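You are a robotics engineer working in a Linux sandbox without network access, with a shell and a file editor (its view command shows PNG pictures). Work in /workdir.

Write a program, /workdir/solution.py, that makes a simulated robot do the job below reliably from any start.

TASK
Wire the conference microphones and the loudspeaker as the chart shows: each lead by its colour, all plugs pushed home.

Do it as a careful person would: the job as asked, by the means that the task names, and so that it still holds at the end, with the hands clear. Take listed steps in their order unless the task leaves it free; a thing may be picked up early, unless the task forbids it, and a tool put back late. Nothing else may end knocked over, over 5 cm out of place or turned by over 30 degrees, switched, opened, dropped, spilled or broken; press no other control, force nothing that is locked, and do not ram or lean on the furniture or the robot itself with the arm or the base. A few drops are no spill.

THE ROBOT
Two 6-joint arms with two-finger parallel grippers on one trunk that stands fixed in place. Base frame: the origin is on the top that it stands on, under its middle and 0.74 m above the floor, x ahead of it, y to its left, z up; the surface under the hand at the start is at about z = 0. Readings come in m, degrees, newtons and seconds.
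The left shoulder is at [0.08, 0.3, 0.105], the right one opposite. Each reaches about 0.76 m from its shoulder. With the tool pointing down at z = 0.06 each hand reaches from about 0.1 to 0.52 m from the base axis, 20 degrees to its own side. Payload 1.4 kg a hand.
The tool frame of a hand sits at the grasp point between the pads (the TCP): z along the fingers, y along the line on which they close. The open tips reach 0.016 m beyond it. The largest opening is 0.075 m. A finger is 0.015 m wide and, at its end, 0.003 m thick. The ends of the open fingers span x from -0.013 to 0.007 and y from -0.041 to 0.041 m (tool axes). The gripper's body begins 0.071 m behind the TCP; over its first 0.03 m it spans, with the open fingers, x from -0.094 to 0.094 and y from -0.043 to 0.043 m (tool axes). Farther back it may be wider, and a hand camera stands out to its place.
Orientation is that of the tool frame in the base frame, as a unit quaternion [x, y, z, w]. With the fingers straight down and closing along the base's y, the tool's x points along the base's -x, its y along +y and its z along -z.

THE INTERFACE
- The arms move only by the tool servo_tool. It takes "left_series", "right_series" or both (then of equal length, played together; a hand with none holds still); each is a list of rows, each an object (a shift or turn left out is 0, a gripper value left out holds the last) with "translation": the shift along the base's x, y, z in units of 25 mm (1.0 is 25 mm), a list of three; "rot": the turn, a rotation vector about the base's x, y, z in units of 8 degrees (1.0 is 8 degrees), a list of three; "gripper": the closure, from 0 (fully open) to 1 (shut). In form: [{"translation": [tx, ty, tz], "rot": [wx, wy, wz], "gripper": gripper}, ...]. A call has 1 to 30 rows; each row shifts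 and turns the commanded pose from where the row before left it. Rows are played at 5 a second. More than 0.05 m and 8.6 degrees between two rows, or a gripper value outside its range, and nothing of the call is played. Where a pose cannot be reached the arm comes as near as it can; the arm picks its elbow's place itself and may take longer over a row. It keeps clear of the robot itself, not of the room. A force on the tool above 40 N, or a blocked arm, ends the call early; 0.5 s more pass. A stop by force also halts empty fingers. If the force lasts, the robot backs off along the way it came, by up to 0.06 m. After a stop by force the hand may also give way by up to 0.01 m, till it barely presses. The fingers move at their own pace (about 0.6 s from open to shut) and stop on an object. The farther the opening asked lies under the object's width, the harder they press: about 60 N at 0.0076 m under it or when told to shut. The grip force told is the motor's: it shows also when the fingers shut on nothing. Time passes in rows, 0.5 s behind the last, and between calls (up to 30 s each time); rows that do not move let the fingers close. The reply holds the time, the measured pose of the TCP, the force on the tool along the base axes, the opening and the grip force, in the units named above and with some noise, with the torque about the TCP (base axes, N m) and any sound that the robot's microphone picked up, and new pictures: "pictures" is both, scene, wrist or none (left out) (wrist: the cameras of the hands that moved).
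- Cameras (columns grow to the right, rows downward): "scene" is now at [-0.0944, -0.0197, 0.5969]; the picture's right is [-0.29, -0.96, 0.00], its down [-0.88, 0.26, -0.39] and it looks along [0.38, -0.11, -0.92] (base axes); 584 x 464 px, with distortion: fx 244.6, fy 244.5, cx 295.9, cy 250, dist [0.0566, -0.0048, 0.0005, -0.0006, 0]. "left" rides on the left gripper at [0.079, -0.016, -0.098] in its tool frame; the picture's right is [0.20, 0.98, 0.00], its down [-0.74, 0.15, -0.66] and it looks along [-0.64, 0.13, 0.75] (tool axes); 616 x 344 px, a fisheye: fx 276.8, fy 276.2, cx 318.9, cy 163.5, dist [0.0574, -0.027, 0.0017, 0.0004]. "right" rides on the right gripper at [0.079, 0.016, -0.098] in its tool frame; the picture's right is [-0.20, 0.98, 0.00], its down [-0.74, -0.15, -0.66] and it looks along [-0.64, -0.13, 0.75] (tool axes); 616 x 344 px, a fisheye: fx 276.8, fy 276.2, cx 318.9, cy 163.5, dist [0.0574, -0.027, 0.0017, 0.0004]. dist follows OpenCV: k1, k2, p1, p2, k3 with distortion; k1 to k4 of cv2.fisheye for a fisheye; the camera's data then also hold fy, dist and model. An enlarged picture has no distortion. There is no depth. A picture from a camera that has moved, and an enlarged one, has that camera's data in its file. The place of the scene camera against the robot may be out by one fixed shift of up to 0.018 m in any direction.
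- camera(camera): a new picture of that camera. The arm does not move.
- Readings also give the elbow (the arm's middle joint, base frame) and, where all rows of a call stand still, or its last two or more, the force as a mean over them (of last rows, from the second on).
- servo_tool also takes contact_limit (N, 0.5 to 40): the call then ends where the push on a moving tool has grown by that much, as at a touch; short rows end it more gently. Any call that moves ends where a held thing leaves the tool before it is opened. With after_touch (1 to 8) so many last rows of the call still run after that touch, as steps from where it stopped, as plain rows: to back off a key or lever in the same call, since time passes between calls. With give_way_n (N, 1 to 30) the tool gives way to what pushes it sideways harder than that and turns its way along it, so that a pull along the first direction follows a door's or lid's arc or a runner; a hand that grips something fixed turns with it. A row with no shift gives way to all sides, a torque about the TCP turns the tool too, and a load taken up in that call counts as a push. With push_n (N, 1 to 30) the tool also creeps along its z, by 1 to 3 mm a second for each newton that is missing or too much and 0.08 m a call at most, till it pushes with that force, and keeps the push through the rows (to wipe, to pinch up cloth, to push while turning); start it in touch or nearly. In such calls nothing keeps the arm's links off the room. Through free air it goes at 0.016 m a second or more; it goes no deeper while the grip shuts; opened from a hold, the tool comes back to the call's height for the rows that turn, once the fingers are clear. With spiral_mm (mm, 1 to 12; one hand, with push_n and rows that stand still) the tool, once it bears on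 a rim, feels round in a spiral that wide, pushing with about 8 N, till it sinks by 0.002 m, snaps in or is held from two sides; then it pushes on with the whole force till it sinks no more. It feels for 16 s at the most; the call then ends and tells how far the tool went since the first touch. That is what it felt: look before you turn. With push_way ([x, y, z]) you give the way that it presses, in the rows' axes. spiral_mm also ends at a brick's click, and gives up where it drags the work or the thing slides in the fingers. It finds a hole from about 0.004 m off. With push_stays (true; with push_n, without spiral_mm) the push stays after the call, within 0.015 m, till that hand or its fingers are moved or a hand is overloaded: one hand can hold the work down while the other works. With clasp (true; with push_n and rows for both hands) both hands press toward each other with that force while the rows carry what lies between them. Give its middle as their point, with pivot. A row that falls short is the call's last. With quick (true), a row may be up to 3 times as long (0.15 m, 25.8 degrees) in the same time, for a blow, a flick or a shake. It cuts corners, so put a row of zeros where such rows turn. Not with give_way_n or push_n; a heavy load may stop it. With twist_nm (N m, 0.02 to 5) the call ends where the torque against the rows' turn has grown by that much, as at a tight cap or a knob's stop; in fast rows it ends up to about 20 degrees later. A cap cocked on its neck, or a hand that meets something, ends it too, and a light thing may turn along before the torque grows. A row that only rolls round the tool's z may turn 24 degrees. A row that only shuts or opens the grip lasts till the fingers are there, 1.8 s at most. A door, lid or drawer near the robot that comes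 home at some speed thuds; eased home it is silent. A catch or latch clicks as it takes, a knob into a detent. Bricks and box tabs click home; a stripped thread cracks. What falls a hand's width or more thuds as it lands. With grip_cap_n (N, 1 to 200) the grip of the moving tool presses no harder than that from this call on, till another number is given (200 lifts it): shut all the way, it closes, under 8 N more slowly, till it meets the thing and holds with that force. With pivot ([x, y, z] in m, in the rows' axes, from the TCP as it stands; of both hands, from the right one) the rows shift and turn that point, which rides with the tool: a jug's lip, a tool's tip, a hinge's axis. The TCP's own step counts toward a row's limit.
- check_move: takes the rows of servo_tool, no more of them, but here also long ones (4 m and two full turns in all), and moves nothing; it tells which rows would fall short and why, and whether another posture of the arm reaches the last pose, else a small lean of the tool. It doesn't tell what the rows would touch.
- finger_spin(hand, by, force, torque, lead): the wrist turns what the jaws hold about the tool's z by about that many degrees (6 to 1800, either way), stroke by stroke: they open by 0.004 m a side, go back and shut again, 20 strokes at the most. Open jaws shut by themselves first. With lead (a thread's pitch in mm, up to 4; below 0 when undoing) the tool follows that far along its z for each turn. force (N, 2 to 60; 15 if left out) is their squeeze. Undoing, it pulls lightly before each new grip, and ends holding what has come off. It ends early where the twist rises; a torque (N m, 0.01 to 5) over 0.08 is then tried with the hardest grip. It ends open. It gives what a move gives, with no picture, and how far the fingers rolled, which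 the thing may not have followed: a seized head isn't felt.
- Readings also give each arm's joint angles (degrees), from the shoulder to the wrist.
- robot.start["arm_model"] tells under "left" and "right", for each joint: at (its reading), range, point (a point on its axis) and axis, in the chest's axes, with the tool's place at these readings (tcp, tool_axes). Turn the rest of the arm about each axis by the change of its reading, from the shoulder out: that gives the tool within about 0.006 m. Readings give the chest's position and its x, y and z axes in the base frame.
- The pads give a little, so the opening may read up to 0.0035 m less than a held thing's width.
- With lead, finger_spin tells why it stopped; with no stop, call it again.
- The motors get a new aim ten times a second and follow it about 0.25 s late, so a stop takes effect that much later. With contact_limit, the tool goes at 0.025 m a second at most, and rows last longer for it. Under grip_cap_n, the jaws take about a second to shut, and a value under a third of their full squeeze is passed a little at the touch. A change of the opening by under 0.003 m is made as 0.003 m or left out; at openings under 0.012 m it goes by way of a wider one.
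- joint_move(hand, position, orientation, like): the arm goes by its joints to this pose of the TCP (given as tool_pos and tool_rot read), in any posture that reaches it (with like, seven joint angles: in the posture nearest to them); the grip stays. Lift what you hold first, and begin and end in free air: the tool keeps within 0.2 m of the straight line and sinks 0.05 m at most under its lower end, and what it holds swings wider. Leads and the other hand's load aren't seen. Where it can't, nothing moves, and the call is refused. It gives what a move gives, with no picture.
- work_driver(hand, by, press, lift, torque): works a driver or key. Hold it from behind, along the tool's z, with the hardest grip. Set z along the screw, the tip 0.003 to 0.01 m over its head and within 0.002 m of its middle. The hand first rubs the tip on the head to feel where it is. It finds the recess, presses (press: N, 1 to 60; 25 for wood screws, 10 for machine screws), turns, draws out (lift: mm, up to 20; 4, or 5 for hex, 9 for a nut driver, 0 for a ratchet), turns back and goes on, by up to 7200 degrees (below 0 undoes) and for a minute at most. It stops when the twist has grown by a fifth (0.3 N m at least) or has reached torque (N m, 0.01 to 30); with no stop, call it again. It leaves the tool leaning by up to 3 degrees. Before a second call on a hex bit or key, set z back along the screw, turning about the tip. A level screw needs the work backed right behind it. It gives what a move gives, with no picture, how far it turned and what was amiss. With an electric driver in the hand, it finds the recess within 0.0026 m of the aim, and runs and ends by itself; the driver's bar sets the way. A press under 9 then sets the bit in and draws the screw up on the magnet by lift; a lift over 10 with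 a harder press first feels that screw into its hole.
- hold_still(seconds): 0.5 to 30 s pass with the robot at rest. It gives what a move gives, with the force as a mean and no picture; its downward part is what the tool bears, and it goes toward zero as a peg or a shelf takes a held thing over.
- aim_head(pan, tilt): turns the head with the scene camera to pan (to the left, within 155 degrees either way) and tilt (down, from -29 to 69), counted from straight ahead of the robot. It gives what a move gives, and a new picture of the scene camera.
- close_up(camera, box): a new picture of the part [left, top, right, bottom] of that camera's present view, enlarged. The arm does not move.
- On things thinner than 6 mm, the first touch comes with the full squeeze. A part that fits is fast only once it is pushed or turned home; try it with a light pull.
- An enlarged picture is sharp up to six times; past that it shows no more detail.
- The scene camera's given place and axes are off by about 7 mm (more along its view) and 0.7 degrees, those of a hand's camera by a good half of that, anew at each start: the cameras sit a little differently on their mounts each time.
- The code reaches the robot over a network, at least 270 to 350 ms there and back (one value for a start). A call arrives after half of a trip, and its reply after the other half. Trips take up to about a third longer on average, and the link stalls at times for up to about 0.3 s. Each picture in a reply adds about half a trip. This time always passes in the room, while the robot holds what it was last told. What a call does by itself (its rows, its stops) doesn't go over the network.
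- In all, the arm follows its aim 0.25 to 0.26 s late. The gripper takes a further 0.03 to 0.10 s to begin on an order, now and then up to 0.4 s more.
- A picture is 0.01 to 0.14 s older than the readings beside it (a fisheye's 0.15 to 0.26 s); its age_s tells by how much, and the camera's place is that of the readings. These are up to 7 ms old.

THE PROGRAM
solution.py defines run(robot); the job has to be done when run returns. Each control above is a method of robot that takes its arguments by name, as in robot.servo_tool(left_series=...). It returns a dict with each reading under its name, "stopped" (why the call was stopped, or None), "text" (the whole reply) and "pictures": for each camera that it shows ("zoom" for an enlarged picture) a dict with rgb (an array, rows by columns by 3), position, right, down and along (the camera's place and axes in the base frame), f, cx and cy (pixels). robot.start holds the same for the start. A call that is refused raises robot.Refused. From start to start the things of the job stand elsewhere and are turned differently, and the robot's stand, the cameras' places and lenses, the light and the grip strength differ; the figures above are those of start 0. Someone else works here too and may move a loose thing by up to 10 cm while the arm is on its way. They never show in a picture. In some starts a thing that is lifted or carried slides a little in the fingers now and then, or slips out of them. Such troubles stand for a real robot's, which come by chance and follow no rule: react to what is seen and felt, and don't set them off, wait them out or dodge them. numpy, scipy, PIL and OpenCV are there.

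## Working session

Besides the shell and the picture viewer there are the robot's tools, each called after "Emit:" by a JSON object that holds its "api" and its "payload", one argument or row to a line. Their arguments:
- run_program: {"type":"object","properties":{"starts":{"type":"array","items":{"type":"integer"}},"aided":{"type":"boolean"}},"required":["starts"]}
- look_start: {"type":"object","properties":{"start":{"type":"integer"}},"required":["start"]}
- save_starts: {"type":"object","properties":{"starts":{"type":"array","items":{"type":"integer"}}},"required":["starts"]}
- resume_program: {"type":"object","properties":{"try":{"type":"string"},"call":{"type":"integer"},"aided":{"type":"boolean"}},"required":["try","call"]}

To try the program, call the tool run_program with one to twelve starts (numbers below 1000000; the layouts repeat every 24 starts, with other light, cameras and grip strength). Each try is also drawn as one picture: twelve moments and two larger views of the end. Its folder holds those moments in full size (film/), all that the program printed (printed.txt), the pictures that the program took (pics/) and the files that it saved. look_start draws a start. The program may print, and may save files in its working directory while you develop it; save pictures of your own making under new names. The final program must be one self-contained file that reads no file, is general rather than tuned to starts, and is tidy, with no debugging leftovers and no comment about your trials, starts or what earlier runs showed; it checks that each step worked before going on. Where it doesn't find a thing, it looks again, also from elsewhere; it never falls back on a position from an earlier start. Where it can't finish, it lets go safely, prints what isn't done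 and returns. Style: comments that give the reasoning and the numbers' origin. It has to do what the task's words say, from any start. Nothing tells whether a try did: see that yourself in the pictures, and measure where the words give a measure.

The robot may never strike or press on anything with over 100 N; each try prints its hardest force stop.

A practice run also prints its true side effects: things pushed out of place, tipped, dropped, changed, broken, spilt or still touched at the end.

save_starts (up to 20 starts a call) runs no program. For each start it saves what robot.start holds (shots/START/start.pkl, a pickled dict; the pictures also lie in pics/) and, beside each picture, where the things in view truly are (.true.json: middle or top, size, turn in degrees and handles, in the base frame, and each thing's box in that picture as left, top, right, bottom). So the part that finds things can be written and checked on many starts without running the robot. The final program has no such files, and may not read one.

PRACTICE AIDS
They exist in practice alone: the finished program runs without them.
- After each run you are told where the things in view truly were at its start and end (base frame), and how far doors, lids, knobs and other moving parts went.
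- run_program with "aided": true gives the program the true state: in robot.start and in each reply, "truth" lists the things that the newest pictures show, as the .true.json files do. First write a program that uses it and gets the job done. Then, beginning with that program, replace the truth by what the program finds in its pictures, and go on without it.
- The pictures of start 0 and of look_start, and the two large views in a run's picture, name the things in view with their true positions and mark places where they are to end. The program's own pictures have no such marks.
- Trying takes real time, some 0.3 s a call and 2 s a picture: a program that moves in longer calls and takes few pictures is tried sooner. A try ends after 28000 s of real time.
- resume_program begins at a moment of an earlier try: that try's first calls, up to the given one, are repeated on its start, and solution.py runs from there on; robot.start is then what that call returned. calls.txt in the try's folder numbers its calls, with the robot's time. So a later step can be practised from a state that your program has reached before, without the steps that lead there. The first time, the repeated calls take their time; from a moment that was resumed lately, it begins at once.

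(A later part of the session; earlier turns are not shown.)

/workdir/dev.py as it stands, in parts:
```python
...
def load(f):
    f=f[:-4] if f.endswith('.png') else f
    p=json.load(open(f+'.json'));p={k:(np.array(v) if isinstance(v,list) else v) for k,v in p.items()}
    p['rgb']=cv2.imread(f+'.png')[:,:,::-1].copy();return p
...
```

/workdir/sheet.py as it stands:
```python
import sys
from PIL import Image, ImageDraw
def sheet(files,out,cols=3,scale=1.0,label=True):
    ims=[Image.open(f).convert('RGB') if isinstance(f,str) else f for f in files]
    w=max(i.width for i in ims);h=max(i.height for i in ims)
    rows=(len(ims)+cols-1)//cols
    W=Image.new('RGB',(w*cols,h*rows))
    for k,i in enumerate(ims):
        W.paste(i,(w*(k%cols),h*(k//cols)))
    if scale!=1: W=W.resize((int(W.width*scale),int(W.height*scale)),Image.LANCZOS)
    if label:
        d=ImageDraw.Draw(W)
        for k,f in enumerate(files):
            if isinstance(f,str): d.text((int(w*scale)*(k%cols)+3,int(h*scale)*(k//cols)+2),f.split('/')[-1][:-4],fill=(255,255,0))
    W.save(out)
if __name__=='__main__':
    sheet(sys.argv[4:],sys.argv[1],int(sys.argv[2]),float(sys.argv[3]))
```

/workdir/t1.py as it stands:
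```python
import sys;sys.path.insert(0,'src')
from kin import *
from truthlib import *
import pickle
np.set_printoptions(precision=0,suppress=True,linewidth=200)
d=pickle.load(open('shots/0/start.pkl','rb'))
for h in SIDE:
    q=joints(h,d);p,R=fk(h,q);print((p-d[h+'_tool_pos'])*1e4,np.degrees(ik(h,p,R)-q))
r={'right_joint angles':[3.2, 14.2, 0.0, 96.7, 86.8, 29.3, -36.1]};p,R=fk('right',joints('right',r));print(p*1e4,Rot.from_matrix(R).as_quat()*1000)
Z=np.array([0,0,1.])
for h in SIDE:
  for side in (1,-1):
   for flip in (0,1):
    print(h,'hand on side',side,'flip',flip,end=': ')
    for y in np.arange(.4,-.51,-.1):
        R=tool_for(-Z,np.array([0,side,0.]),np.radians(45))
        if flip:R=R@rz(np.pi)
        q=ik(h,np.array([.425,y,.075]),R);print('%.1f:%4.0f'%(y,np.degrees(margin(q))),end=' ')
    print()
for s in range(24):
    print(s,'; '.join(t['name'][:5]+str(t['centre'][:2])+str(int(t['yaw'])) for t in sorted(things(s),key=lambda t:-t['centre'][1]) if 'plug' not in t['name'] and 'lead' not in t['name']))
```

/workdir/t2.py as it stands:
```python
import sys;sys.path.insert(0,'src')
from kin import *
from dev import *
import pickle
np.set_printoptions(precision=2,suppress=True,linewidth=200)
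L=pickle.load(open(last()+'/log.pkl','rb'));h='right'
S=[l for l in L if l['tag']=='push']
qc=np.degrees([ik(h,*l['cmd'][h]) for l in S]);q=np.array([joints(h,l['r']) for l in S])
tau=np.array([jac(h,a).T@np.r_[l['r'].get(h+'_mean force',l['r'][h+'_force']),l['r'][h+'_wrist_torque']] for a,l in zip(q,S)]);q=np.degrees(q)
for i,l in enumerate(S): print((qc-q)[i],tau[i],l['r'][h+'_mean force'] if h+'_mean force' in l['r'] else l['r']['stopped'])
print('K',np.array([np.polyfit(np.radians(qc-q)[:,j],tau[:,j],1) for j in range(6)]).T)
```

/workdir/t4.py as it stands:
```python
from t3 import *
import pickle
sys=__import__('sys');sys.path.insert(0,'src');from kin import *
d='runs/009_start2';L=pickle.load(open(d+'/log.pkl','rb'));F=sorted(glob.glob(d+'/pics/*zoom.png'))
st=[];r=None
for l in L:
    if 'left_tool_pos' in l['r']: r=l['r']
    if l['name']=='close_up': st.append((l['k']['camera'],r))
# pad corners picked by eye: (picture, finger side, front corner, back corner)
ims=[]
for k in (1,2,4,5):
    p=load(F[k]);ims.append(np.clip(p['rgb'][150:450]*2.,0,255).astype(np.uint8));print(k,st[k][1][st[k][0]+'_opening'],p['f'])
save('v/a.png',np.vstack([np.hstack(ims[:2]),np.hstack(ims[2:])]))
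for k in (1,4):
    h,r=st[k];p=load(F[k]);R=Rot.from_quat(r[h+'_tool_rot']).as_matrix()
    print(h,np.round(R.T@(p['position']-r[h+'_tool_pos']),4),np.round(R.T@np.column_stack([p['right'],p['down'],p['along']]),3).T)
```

View /workdir/v/a.png

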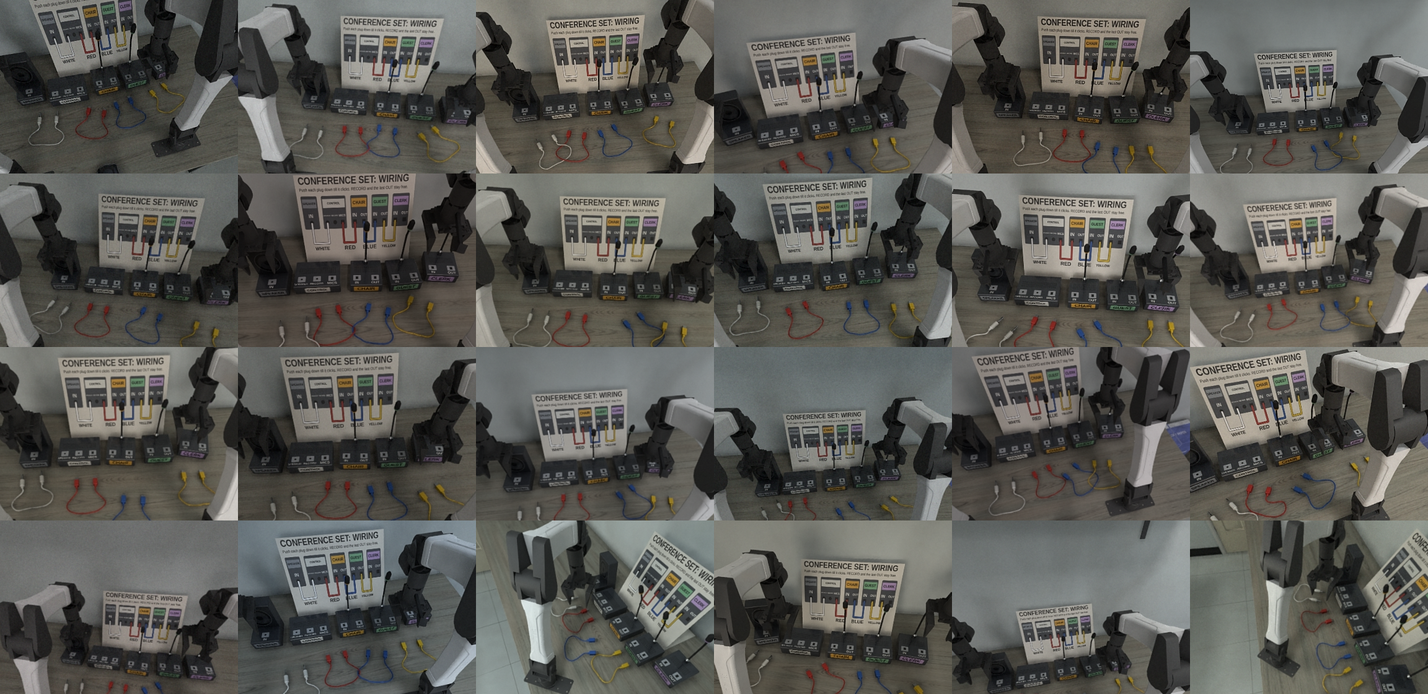

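View /workdir/v/b.png

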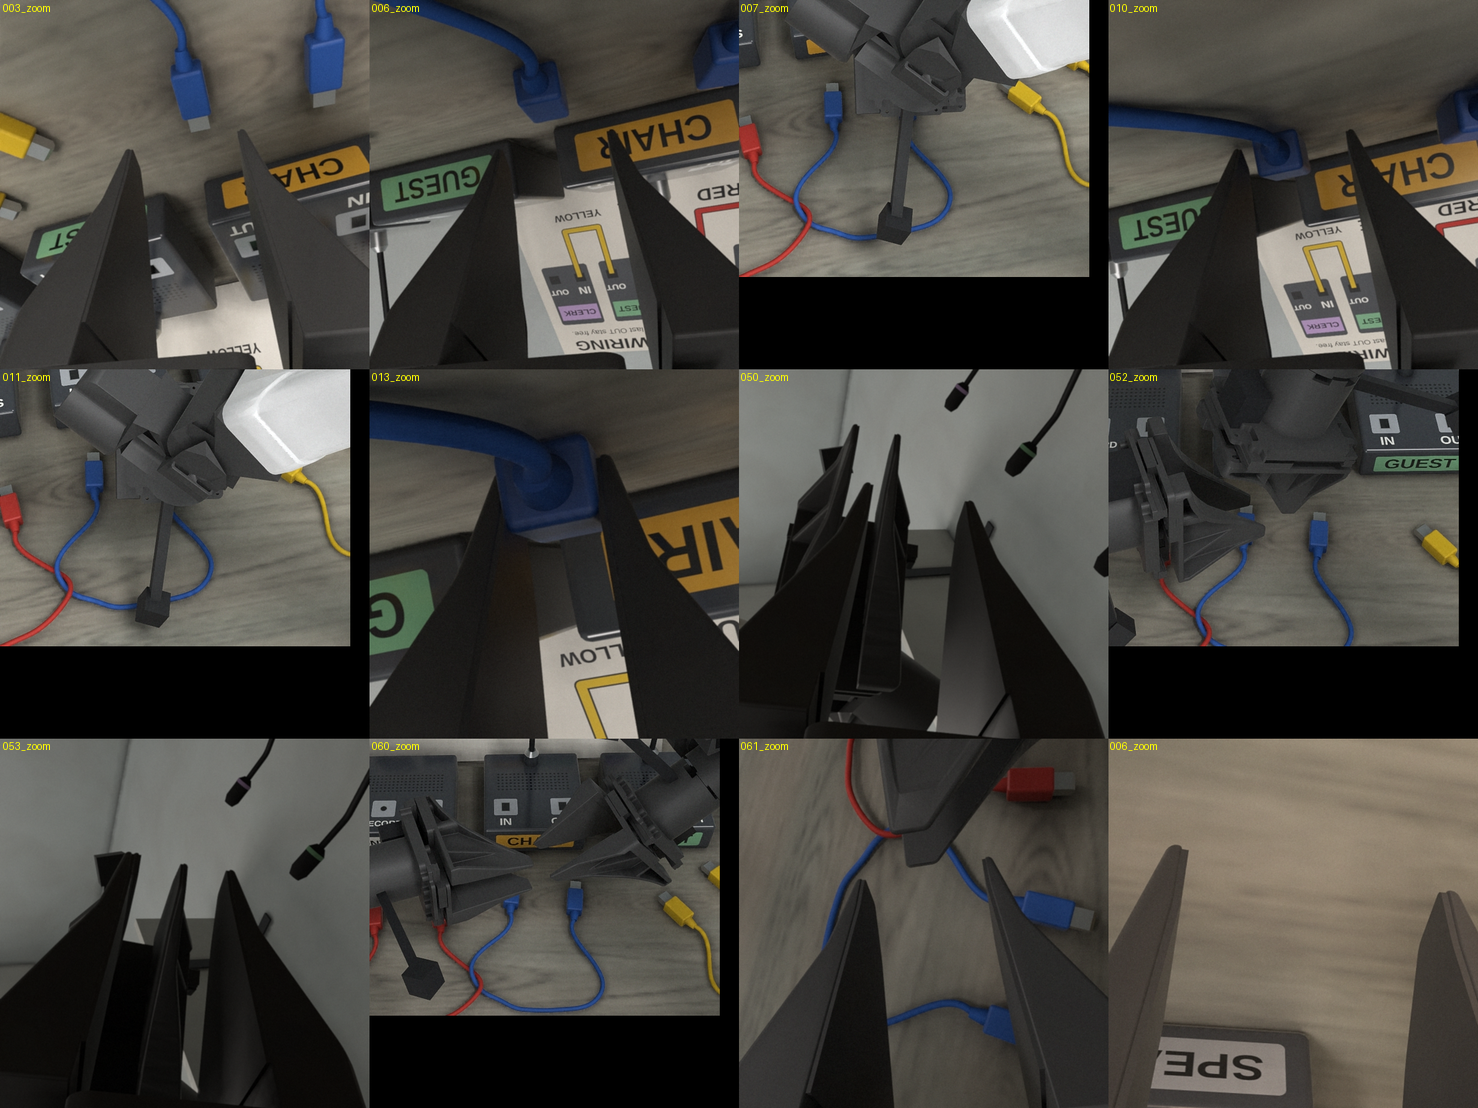

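```bash
cd /workdir; mkdir -p old; mv src/* t1.py t2.py t4.py old/; mkdir -p exp
cat > src/00_head.py <<'E'
"""Wire the conference set as its chart shows.

The plugs lie flat on the table and have to go into their sockets nose down, their wide side
running from front to back.  A hand that has picked a plug off the table cannot hold it so without
its wrist meeting the goosenecks.  So each plug is re-gripped in the air:

    1. the hand that will plug it in (the worker) picks it up from above;
    2. the other hand (the helper) takes it by the nose and gives it a quarter turn;
    3. the worker takes it again from behind, by its wide faces;
    4. the worker comes at the socket from the front, pushes the plug home and tests it.

The arms' readings are off by millimetres and degrees, and a socket leaves half a millimetre of
play.  The head camera therefore only says roughly where things are.  Each grip and each insertion
is steered by the hand's own camera, which sees the fingers and the goal in one picture.

Lengths are in metres, angles in radians, poses are 4 x 4 matrices in the base frame.
"""
import itertools
from dataclasses import dataclass, field

import cv2
import numpy as np
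from scipy import ndimage
from scipy.optimize import least_squares
from scipy.spatial import ConvexHull
from scipy.spatial.transform import Rotation

MM = 1e-3
DEG = np.pi / 180
X, Y, Z = 0, 1, 2
UP = np.array([0.0, 0.0, 1.0])
HANDS = ("left", "right")
OTHER = {"left": "right", "right": "left"}


class Setback(Exception):
    """A step did not work; the caller tidies up and tries again."""


# ------------------------------------------------------------------------------------------------
# Poses.  Where it makes sense these take arrays, so that many poses are worked out at once.
# ------------------------------------------------------------------------------------------------

def turn(axis, angle):
    """A turn about the X, Y or Z axis."""
    pose = np.tile(np.eye(4), np.shape(angle) + (1, 1))
    i, j = (axis + 1) % 3, (axis + 2) % 3
    pose[..., i, i] = pose[..., j, j] = np.cos(angle)
    pose[..., j, i] = np.sin(angle)
    pose[..., i, j] = -np.sin(angle)
    return pose


def shift(x=0.0, y=0.0, z=0.0):
    vector = np.stack(np.broadcast_arrays(x, y, z), -1)
    pose = np.tile(np.eye(4), vector.shape[:-1] + (1, 1))
    pose[..., :3, 3] = vector
    return pose


def inverse(pose):
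    return np.linalg.inv(pose)


def place(pose, points):
    """Points given in the frame `pose`, in the frame that `pose` is given in."""
    points = np.asarray(points, float)
    if points.ndim == 1:
        return pose[..., :3, :3] @ points + pose[..., :3, 3]
    return points @ np.swapaxes(pose[..., :3, :3], -1, -2) + pose[..., None, :3, 3]


def from_vector(vector):
    """The pose for six numbers: a shift and a rotation vector."""
    pose = shift(*vector[:3])
    pose[:3, :3] = Rotation.from_rotvec(vector[3:]).as_matrix()
    return pose


def to_vector(pose):
    return np.r_[pose[:3, 3], Rotation.from_matrix(pose[:3, :3]).as_rotvec()]


def gap(pose, other):
    """The distance and the angle between two poses."""
    vector = to_vector(inverse(pose) @ other)
    return length(vector[:3]), length(vector[3:])


def heading(pose):
    """Which way a pose's x axis points, seen from above."""
    return np.arctan2(pose[..., Y, X], pose[..., X, X])


def wrap(angle):
    return (angle + np.pi) % (2 * np.pi) - np.pi


def length(vectors):
    return np.linalg.norm(vectors, axis=-1)


def ramp(value, low, high):
    """0 at `low`, 1 at `high`, level beyond them."""
    return np.clip((value - low) / (high - low), 0, 1)
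E
cat > src/10_arm.py <<'E'
# ------------------------------------------------------------------------------------------------
# The arms' geometry.  Lengths and joint ranges are those of robot.start["arm_model"], restated for
# six angles: base yaw, shoulder, elbow and wrist pitch, wrist sway, roll about the fingers.
# ------------------------------------------------------------------------------------------------

ARM_BASE = {"left": np.array([0.06, 0.3, 0.105]), "right": np.array([0.06, -0.3, 0.105])}
SHOULDER, UPPER_ARM, FOREARM, WRIST_LINK = 0.02, 0.264, 0.25224, 0.074
FOREARM_BEND = 13.76 * DEG
WRIST_TO_TOOL = turn(Y, np.pi) @ shift(0.044, 0, 0.1663)
JOINT_LOW = np.array([-148, -88, 20, -88, -88, -118]) * DEG  # the elbow is kept short of straight
JOINT_HIGH = np.array([148, 118, 175, 88, 88, 118]) * DEG


def links(hand, q):
    """The frames of the six links, each with its origin on its joint's axis, and of the tool."""
    q = np.moveaxis(q, -1, 0)
    steps = [shift(*ARM_BASE[hand]) @ turn(Z, q[0]),
             shift(x=SHOULDER) @ turn(Y, q[1]),
             shift(z=UPPER_ARM) @ turn(Y, q[2] - FOREARM_BEND),
             shift(z=FOREARM) @ turn(Y, q[3] + FOREARM_BEND - np.pi),
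             shift(z=-WRIST_LINK) @ turn(X, q[4]),
             turn(Z, q[5]),
             WRIST_TO_TOOL]
    return list(itertools.accumulate(steps, np.matmul))


def tool_pose(hand, q):
    return links(hand, q)[-1]


def joints_for(hand, tool):
    """The joint angles for a tool pose, elbow up.  Out of reach, the elbow comes out straight."""
    wrist = tool @ inverse(WRIST_TO_TOOL)
    x, y, z = np.moveaxis(wrist[..., :3, 3] - ARM_BASE[hand], -1, 0)
    yaw = np.arctan2(y, x)
    axes = turn(Z, -yaw) @ wrist
    pitch = np.arctan2(axes[..., X, Z], axes[..., Z, Z])
    sway = np.arcsin(np.clip(-axes[..., Y, Z], -1, 1))
    roll = np.arctan2(axes[..., Y, X], axes[..., Y, Y])
    out = np.hypot(x, y) - SHOULDER + WRIST_LINK * np.sin(pitch)
    up = z + WRIST_LINK * np.cos(pitch)
    cosine = (out ** 2 + up ** 2 - UPPER_ARM ** 2 - FOREARM ** 2) / (2 * UPPER_ARM * FOREARM)
    bend = np.arccos(np.clip(cosine, -1, 1))
    shoulder = np.arctan2(out, up) - np.arctan2(FOREARM * np.sin(bend),
                                                UPPER_ARM + FOREARM * np.cos(bend))
    elbow = bend + FOREARM_BEND
    return np.stack([yaw, shoulder, elbow, wrap(pitch + np.pi - shoulder - elbow), sway, roll], -1)


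def joint_room(q):
    """How far the nearest joint is from the end of its range."""
    return np.minimum(q - JOINT_LOW, JOINT_HIGH - q).min(-1)


def jacobian(hand, q, point):
    """How a point that rides on the tool shifts (3 rows) and turns (3 rows) with each joint."""
    frames = np.array(links(hand, q)[:6])
    axes = frames[range(6), :3, [Z, Y, Y, Y, X, Z]]
    return np.hstack([np.cross(axes, point - frames[:, :3, 3]), axes]).T


# The arm's bulk as balls (x, y, z, radius in mm) by link: the hand from the robot's description,
# the rest as measured in the head camera's pictures.
ARM_BALLS = {
    0: [(0, 0, -60, 60), (0, 0, 0, 60)],
    1: [(0, 0, z, 48) for z in (60, 130, 200, 264)],
    2: [(-35, 0, 60, 48), (-30, 0, 110, 42), (-20, 0, 160, 40), (-10, 0, 210, 40)],
    3: [(0, 0, 0, 46), (35, 0, -35, 36), (38, 0, -74, 38)],
    6: [(-44, 0, -166, 38), (-44, 0, -125, 36), (87, 0, -107, 32), (50, 0, -115, 16),
        (15, 0, -120, 18)] + [(x, y, -88, 22) for x in (-76, -44, -12) for y in (-25, 25)],
}
# A finger is a wedge; y counts outward from its pad.  Its edge on the camera's side runs along the
# tool's z, the other slants back at 45 degrees.
FINGER_BALLS = np.array([(-3, 1, 11, 5), (-6, 2, 1, 7), (-4, 3, -14, 8), (-18, 3, -14, 8),
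                         (-6, 6, -34, 11), (-32, 6, -31, 11), (-8, 9, -56, 14), (-48, 9, -50, 14),
                         (-66, 10, -66, 14)]) * MM
FINGER_CORNERS = np.array([(x, y, z) for xs, ys, z in (((-8, 2), (0, 3), 16),
                                                       ((-80, 7), (0, 24), -71))
                           for x in xs for y in ys]) * MM


def fingers(points, opening):
    """Points on one finger, as they lie on each of the two in the tool frame."""
    return [(points[:, :3] + [0, opening / 2, 0]) * [1, side, 1] for side in (1, -1)]


def arm_balls(hand, q, opening):
    """The centres and radii of the balls that stand for an arm."""
    frames = links(hand, q)
    centres = [place(frames[-1], finger) for finger in fingers(FINGER_BALLS, opening)]
    radii = [FINGER_BALLS[:, 3]] * 2
    for link, balls in ARM_BALLS.items():
        balls = np.array(balls) * MM
        centres.append(place(frames[link], balls[:, :3]))
        radii.append(balls[:, 3])
    return np.concatenate(centres, -2), np.concatenate(radii)


def ball_clearance(balls, others):
    """The narrowest gap between two sets of balls."""
    (a, a_radii), (b, b_radii) = balls, others
    square = ((a ** 2).sum(-1)[..., :, None] + (b ** 2).sum(-1)[..., None, :]
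              - 2 * a @ np.swapaxes(b, -1, -2))
    return (np.sqrt(np.abs(square)) - a_radii[:, None] - b_radii).min((-1, -2))


def box_distance(points, pose, half):
    """How far points lie outside a box (below 0: inside)."""
    beyond = np.abs(place(inverse(pose), points)) - half
    return length(np.maximum(beyond, 0)) + np.minimum(beyond.max(-1), 0)
E
cat > src/20_rig.py <<'E'
# ------------------------------------------------------------------------------------------------
# Driving the arms
# ------------------------------------------------------------------------------------------------

FULL_OPENING = 0.075
ROW_SHIFT, ROW_TURN = 0.025, 8 * DEG  # the units of servo_tool's rows
# Measured on the arms: a sliding joint trails its command by this much, through friction ...
JOINT_LAG = np.array([0.45, 1.35, 1.05, 1.05, 1.25, 0.75]) * DEG
# ... and a blocked one presses with this many N m for each radian that the command lies ahead.
JOINT_STIFFNESS = np.array([80, 80, 80, 10, 10, 10])


class Rig:
    """The robot with its latest readings, and the joint angles that each arm was last told."""

    def __init__(self, robot):
        self.robot = robot
        self.reading = robot.start
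        self.cameras = dict(robot.start["pictures"])
        self.told = {hand: self.joints(hand) for hand in HANDS}
        self.lag = {hand: np.array([-JOINT_LAG, JOINT_LAG]) for hand in HANDS}
        self.mount = {hand: np.eye(4) for hand in HANDS}  # hand cameras' errors, in the tool frame

    def call(self, control, **arguments):
        reply = getattr(self.robot, control)(**arguments)
        if "left_tool_pos" in reply:
            self.reading = reply
        self.cameras.update(reply["pictures"])
        return reply

    def tool(self, hand):
        pose = shift(*self.reading[hand + "_tool_pos"])
        pose[:3, :3] = Rotation.from_quat(self.reading[hand + "_tool_rot"]).as_matrix()
        return pose

    def joints(self, hand):
        """Worked out from the tool's pose, which is read more finely than the angles are."""
        return joints_for(hand, self.tool(hand))

    def opening(self, hand):
        return self.reading[hand + "_opening"]

    def balls(self, hand):
        return arm_balls(hand, self.joints(hand), self.opening(hand))

    def play(self, hand, commands, opening=None, **options):
        """Send joint angles, a row for each (more where one would be too long)."""
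        poses = [tool_pose(hand, self.told[hand])]
        for q in np.clip(commands, JOINT_LOW, JOINT_HIGH):
            distance, angle = gap(poses[-1], tool_pose(hand, q))
            count = int(max(distance / 0.045, angle / (8.2 * DEG))) + 1
            poses += list(tool_pose(hand, np.linspace(self.told[hand], q, count + 1)[1:]))
            self.told[hand] = q
        rows = [{"translation": ((b - a)[:3, 3] / ROW_SHIFT).tolist(),
                 "rot": (to_vector(b @ inverse(a))[3:] / ROW_TURN).tolist()}
                for a, b in zip(poses, poses[1:])]
        if opening is not None:
            rows[0]["gripper"] = 1 - opening / FULL_OPENING
        for first in range(0, len(rows), 30):
            reply = self.call("servo_tool", **{hand + "_series": rows[first:first + 30]}, **options)
            if reply["stopped"]:
                self.told[hand] = self.joints(hand)
                raise Setback(f"the {hand} arm was stopped: {reply['stopped']}")
        return reply

    def follow(self, hand, path, opening=None):
        """Move along a path of joint angles, a row for each.

        Each joint is told to go further than it should by its lag.  At the end that lead is taken
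        back: the joint stays where friction holds it, without creeping on.  What is still missing
        then corrects the lag for the next move.
        """
        start = self.joints(hand)
        steps = np.diff(np.vstack([start, path]), axis=0)
        ways = np.where(np.abs(steps) > 0.01 * DEG, np.sign(steps), 0)
        lag = self.lag[hand]
        commands = path + lag[0] * (ways < 0) + lag[1] * (ways > 0)
        reply = self.play(hand, [*commands, commands[-1], commands[-1], path[-1]], opening)
        end = self.joints(hand)
        missing = np.clip(path[-1] - end, -0.3 * DEG, 0.3 * DEG)
        for row, way in enumerate((-1, 1)):
            learnt = way * (lag[row] + 0.6 * missing * (ways[-1] == way))
            lag[row] = way * np.clip(learnt, 0.2 * JOINT_LAG, 1.8 * JOINT_LAG)
        return reply

    def line(self, hand, goal, pace=0.012):
        """The path that takes the tool straight to a pose, by `pace` metres a row at most."""
        start = self.tool(hand)
        distance, angle = gap(start, goal)
        count = int(max(distance / pace, angle / (5 * DEG))) + 1
        vector = to_vector(inverse(start) @ goal)
        return joints_for(hand, np.array([start @ from_vector(vector * (k + 1) / count)
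                                          for k in range(count)]))

    def glide(self, hand, goal, pace=0.012, opening=None):
        path = self.line(hand, goal, pace)
        if joint_room(path).min() < -1 * DEG:
            raise Setback(f"the {hand} arm does not reach")
        return self.follow(hand, path, opening)

    def grip(self, hand, opening):
        """Open or shut the fingers; gives the opening that they come to."""
        self.play(hand, [self.told[hand]] * 2, opening)
        return self.opening(hand)


def joint_line(hand, start, goal, pace=0.03, pace_angle=7 * DEG):
    """Even steps from one set of joint angles to another, without the first."""
    probe = tool_pose(hand, np.linspace(start, goal, 9))
    distance = length(np.diff(probe[:, :3, 3], axis=0)).sum()
    count = int(max(distance / pace, np.abs(goal - start).max() / pace_angle)) + 1
    return np.linspace(start, goal, count + 1)[1:]
E
cat > build.sh <<'E'
#!/bin/bash
# ./build.sh            -> final solution.py
# ./build.sh a.py b.py  -> solution.py with the dev layers appended
cd /workdir
python3 - "$@" <<'P'
import sys,glob
lib='\n\n\n'.join(open(f).read().strip('\n') for f in sorted(glob.glob('src/*.py')))+'\n'
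open('lib.py','w').write(lib)
s=lib+''.join('\n\n'+open(f).read() for f in sys.argv[1:])
compile(s,'solution.py','exec')
open('solution.py','w').write(s)
P
E
chmod +x build.sh
cat > exp/dbg.py <<'E'
import pickle,time
np.set_printoptions(precision=1,suppress=True,linewidth=200)
LOG=[]
_logf=None
def dump(e):
    global _logf
    if _logf is None: _logf=open('log.pkl','wb')
    pickle.dump(e,_logf);_logf.flush()
def note(*a):
    with open('notes.txt','a') as f: print('[%d]'%len(LOG),*a,file=f)
_call=Rig.call
def _c(s,control,**k):
    r=_call(s,control,**k)
    e=dict(name=control,k=k,told={h:q.copy() for h,q in s.told.items()},r={a:b for a,b in s.reading.items() if a!='pictures'},pics=list(r['pictures']),mount=dict(s.mount),truth=r.get('truth'))
    LOG.append(control);e['n']=len(LOG);dump(e)
    known=('t','left_','right_','chest','head','stopped','text','pictures','truth')
    ex={a:b for a,b in r.items() if not (a in known or a.startswith(known[1:5]) or 'joints allow' in a or 'stops so far' in a)}
    if control=='servo_tool' and (ex or r['stopped']): note('EXTRA',r['stopped'],ex)
    return r
Rig.call=_c
_follow=Rig.follow
def _f(s,hand,path,*a,**k):
    q0=s.joints(hand);lag=s.lag[hand].copy()
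    r=_follow(s,hand,path,*a,**k)
    dump(dict(name='follow',n=len(LOG),hand=hand,q0=q0,path=path,q1=s.joints(hand),lag=lag))
    return r
Rig.follow=_f
E
./build.sh; python3 - <<'E'
import pickle
from lib import *
np.set_printoptions(precision=1,suppress=True,linewidth=200)
for s in (0,1,5,20,23):
  st=pickle.load(open(f'shots/{s}/start.pkl','rb'))
  class R: start=st
  rig=Rig(R)
  for h in HANDS:
    T=rig.tool(h);q=rig.joints(h)
    A=shift(z=.05)@T
    B=shift(*T[:2,3],.30)@turn(Z,q[0])@turn(Y,np.pi-40*DEG)
    print(s,h,q/DEG,joints_for(h,A)/DEG,joints_for(h,B)/DEG)
for r,z,p in ((.2,.3,40),(.2,.3,60),(.24,.3,50),(.15,.3,40),(.25,.33,70)):
    T=shift(.06+r,.3,z)@turn(Y,np.pi-p*DEG);q=joints_for('left',T);c,rr=arm_balls('left',q,.075);print(r,z,p,q/DEG,(c-rr[:,None]).min(0)*1e3,(c+rr[:,None]).max(0)*1e3)
E
```

```text
0 left [-0.5 24.8 75.9 79.1 -1.   1. ] [-0.5 26.9 61.1 91.7 -1.   1. ] [-1.3 -1.9 71.  70.9  0.5  0.6]
0 right [  0.7   4.3 100.1  75.4   0.9  -1.2] [ 0.7  5.3 87.7 86.9  0.9 -1.2] [  1.9 -19.5  84.4  75.2  -0.7  -0.9]
1 left [-0.6 24.9 75.8 79.3 -1.1  1.1] [-0.6 27.1 61.2 91.9 -1.1  1.1] [-1.5 -2.  71.1 70.9  0.6  0.7]
1 right [  0.7   4.5 100.1  75.8   1.2  -1.2] [ 0.7  5.4 87.7 87.3  1.2 -1.2] [  2.2 -19.8  84.5  75.3  -0.9  -1.1]
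5 left [-0.6 24.9 75.9 79.3 -1.4  0.9] [-0.6 27.  61.3 91.8 -1.4  0.9] [-1.6 -2.1 71.2 70.9  0.7  0.8]
5 right [  0.6   4.4 100.2  75.6   1.   -1.1] [ 0.6  5.3 87.7 87.1  1.  -1.1] [  1.8 -19.7  84.4  75.3  -0.8  -1. ]
20 left [-0.6 25.1 73.9 81.  -1.1  0.9] [-0.6 27.7 58.3 93.9 -1.1  0.9] [-1.5 -1.9 71.  70.9  0.6  0.7]
20 right [ 0.8 -9.6 74.3 86.4  1.2  0.4] [  0.8   1.2  48.1 101.8   1.2   0.4] [  1.8 -19.3  84.2  75.1  -0.7  -0.8]
23 left [-0.7 24.9 76.  79.1 -1.1  0.9] [-0.7 27.  61.4 91.6 -1.1  0.9] [-1.6 -1.9 71.  70.9  0.6  0.7]
23 right [ 11.    3.7 100.5  75.5   1.2 -10.6] [ 11.    4.7  88.   87.    1.2 -10.6] [ 14.9 -19.7  84.4  75.4  -2.5  -2.9]
0.2 0.3 40 [  0.  -27.9  88.   79.8  -0.    0. ] [-91.4 238.5 -15. ] [283.7 361.5 558.4]
0.2 0.3 60 [  0.  -46.4 107.4  59.   -0.    0. ] [-159.3  238.5  -15. ] [276.  361.5 507.1]
0.24 0.3 50 [  0.  -30.5  96.2  64.4  -0.    0. ] [-102.2  238.5  -15. ] [315.4 361.5 534.2]
0.15 0.3 40 [  0.  -35.6  89.5  86.   -0.    0. ] [-121.6  238.5  -15. ] [233.7 361.5 558.4]
0.25 0.33 70 [  0.  -42.9 108.7  44.2  -0.    0. ] [-147.7  238.5  -15. ] [326.4 361.5 510.5]
```

```bash
cd /workdir; cat > src/30_view.py <<'E'
# ------------------------------------------------------------------------------------------------
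# Pictures
# ------------------------------------------------------------------------------------------------

class View:
    """A picture with its camera's pose (x right, y down, z ahead), corrected by `fix`."""

    def __init__(self, picture, fix=np.eye(4)):
        self.rgb = np.asarray(picture["rgb"], np.float32)
        self.focus = picture["f"]
        self.centre = np.array([picture["cx"], picture["cy"]])
        self.size = np.array(self.rgb.shape[1::-1])
        self.bulge = np.ravel(picture.get("dist", (0, 0)))[:2]
        pose = shift(*picture["position"])
        pose[:3, :3] = np.column_stack([picture[axis] for axis in ("right", "down", "along")])
        self.pose = fix @ pose
        self.eye = self.pose[:3, 3]
        self.from_base = inverse(self.pose)

    def pixels(self, points):
        local = place(self.from_base, points)
        flat = local[..., :2] / np.maximum(local[..., 2:], 0.01)
        square = np.minimum((flat ** 2).sum(-1, keepdims=True), 4)
        return self.centre + self.focus * flat * np.polyval([*self.bulge[::-1], 1], square)

    def rays(self, pixels):
        flat = (np.asarray(pixels) - self.centre) / self.focus
        rays = np.concatenate([flat, np.ones_like(flat[..., :1])], -1) @ self.pose[:3, :3].T
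        return rays / length(rays)[..., None]

    def at_height(self, pixels, height):
        rays = self.rays(pixels)
        return self.eye + rays * (height - self.eye[Z]) / np.minimum(rays[..., 2:], -0.01)

    def scale(self, point):
        """Pixels to the metre at a point."""
        return self.focus / max(place(self.from_base, point)[Z], 0.01)

    def shows(self, pixels, border=2):
        return ((pixels >= border) & (pixels < self.size - border)).all(-1)


def sample(image, pixels):
    """An image's values at any array of pixel positions."""
    grid = np.asarray(pixels, np.float32).reshape(len(pixels), -1, 2)
    values = cv2.remap(image, grid, None, cv2.INTER_LINEAR, borderMode=cv2.BORDER_REPLICATE)
    return values.reshape(pixels.shape[:-1] + image.shape[2:])


def head_view(rig, point, radius, fix=np.eye(4)):
    """An enlarged picture of the head camera that shows `radius` metres round a point."""
    wide = View(rig.cameras["scene"], fix)
    half = np.clip(radius * wide.scale(point), 20, 0.45 * wide.size[Y])
    middle = np.clip(wide.pixels(point), half, wide.size - half)
    box = np.r_[middle - half, middle + half].tolist()
    return View(rig.call("close_up", camera="scene", box=box)["pictures"]["zoom"], fix)


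def hand_view(rig, hand, spread, rise=0.0):
    """An enlarged picture of a hand's camera, reaching `spread` radians to each side.

    The fingertips are about in its middle; `rise` shifts it toward where they point.
    """
    wide = View(rig.cameras[hand])
    half = min(spread * wide.focus, wide.size[Y] / 2 - 2)
    middle = np.clip(wide.centre - [0, rise * wide.focus], half, wide.size - half)
    box = np.r_[middle - half, middle + half].tolist()
    picture = rig.call("close_up", camera=hand, box=box)["pictures"]["zoom"]
    tool = rig.tool(hand)
    return View(picture, tool @ rig.mount[hand] @ inverse(tool))
E
cat > exp/e5.py <<'E'
def run(robot):
    rig=Rig(robot)
    for h in HANDS:
        T=rig.tool(h);q=rig.joints(h);path=[]
        base=shift(*ARM_BASE[h][:2])@turn(Z,q[0]);r=length(T[:2,3]-ARM_BASE[h][:2])
        for rr,z,p in ((r,min(T[2,3]+.06,.3),12),(r,.3,40),(.22,.3,40)):
            g=joints_for(h,base@shift(rr,0,z)@turn(Y,np.pi-p*DEG));path+=list(joint_line(h,q,g));q=g
        rig.follow(h,np.array(path))
    r=rig.call('aim_head',pan=0,tilt=50)
    for x in (.25,.52):
        for y in (-.34,0,.34): v=head_view(rig,np.array([x,y,.02]),.22)
    print(list(rig.call('close_up',camera='left',box=[300,150,340,190])))
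    for h in HANDS:
        s=1 if h=='left' else -1
        q=rig.joints(h);g=joints_for(h,shift(*ARM_BASE[h][:2])@turn(Z,-s*62*DEG)@shift(.19,0,.13)@turn(Y,np.pi))
        m=q.copy();m[0]=g[0]
        P=np.vstack([joint_line(h,q,m),joint_line(h,m,g)]);rig.follow(h,P)
        for o in (.075,.04,.012):
            rig.grip(h,o);hand_view(rig,h,.27,.07)
        rng=np.random.default_rng(1)
        T=rig.tool(h)
        for k in range(3):
            G=shift(*rng.normal(0,.008,3))@T
            for i in range(3): rig.glide(h,G);note(h,k,to_vector(inverse(G)@rig.tool(h))*[1e3,1e3,1e3,57,57,57])
        rig.follow(h,P[::-1])
E
./build.sh exp/dbg.py exp/e5.py
```

```text
(no output)
```

Emit:
{"api": "run_program", "payload": {
  "starts": [20]
}}

```text
start 20: the program ran to its end; ended at 74 s after 44 calls; force stops 0; side effects: none; picture: runs/011_start20/film.png
truly, at the start (base frame, m): white lead middle [0.465, 0.451, 0.003]; white plug middle [0.546, 0.396, 0.008], turned -145.0 degrees; white plug middle [0.487, 0.356, 0.008], turned -145.0 degrees; red lead middle [0.387, 0.332, 0.003]; red plug middle [0.477, 0.298, 0.008], turned -132.0 degrees; red plug middle [0.429, 0.245, 0.008], turned -132.0 degrees; blue lead middle [0.243, 0.266, 0.003]; blue plug middle [0.31, 0.196, 0.008], turned -158.0 degrees; blue plug middle [0.243, 0.169, 0.008], turned -158.0 degrees; yellow lead middle [0.192, 0.103, 0.003]; yellow plug middle [0.281, 0.06, 0.008], turned -139.0 degrees; yellow plug middle [0.227, 0.013, 0.008], turned -139.0 degrees; control unit middle [0.561, 0.189, 0.021], turned -135.0 degrees; chair microphone middle [0.433, 0.062, 0.115], turned -135.0 degrees; clerk microphone middle [0.272, -0.184, 0.115], turned -134.0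 degrees; loudspeaker middle [0.702, 0.276, 0.076], turned -137.0 degrees
truly, at the end (base frame, m): white lead middle [0.465, 0.451, 0.003]; white plug middle [0.546, 0.396, 0.008], turned -145.0 degrees; white plug middle [0.487, 0.356, 0.008], turned -145.0 degrees; red lead middle [0.387, 0.332, 0.003]; red plug middle [0.477, 0.298, 0.008], turned -132.0 degrees; red plug middle [0.429, 0.245, 0.008], turned -132.0 degrees; blue lead middle [0.243, 0.266, 0.003]; blue plug middle [0.31, 0.196, 0.008], turned -158.0 degrees; blue plug middle [0.243, 0.169, 0.008], turned -158.0 degrees; yellow lead middle [0.192, 0.103, 0.003]; yellow plug middle [0.281, 0.06, 0.008], turned -139.0 degrees; yellow plug middle [0.227, 0.013, 0.008], turned -139.0 degrees; clerk microphone middle [0.272, -0.184, 0.115], turned -134.0 degrees; guest microphone middle [0.327, -0.045, 0.115], turned -135.0 degrees; chair microphone middle [0.433, 0.062, 0.115], turned -135.0 degrees; control unit middle [0.561, 0.189, 0.021], turned -135.0 degrees
['stopped', 'text', '8.30 times; it has an f, cx and cy of its own', 'pictures']
```

```bash
cd /workdir; cat runs/011*/notes.txt; python3 sheet.py v/a.png 5 0.5 runs/011*/pics/*[1-9]_scene.png runs/011*/pics/*zoom.png
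```

```text
[18] left 0 [-0.3 -0.5 -1.6 -0.3 -0.6  0. ]
[19] left 0 [-0.3 -0.1  0.4 -0.   0.   0.2]
[20] left 0 [ 0.2  0.   0.1 -0.   0.2 -0.2]
[21] left 1 [-1.3  1.1 -1.4 -0.  -0.3  0.1]
[22] left 1 [ 0.9  1.   0.3  0.  -0.   0. ]
[23] left 1 [ 0.8  0.3  1.5 -0.   0.4 -0. ]
[24] left 2 [1.6 0.1 2.6 0.  0.7 0.1]
[25] left 2 [ 0.1 -0.4  0.2  0.  -0.  -0.3]
[26] left 2 [-0.3 -0.5 -0.1 -0.   0.2 -0. ]
[35] right 0 [-1.   0.3  2.4  0.   0.4 -0. ]
[36] right 0 [-0.1 -0.4 -0.4 -0.  -0.2  0.3]
[37] right 0 [-0.1 -0.1  0.6  0.1  0.1 -0.2]
[38] right 1 [ 0.6 -0.4  0.3 -0.1 -0.1  0.2]
[39] right 1 [ 1.  -0.   0.7 -0.   0.3 -0. ]
[40] right 1 [-0.2 -0.  -0.2 -0.   0.   0.2]
[41] right 2 [-0.1  0.6 -0.5  0.  -0.  -0.2]
[42] right 2 [-0.3  0.5 -0.4 -0.1 -0.1 -0.4]
[43] right 2 [-0.5  0.   0.   0.  -0.3  0.1]
```

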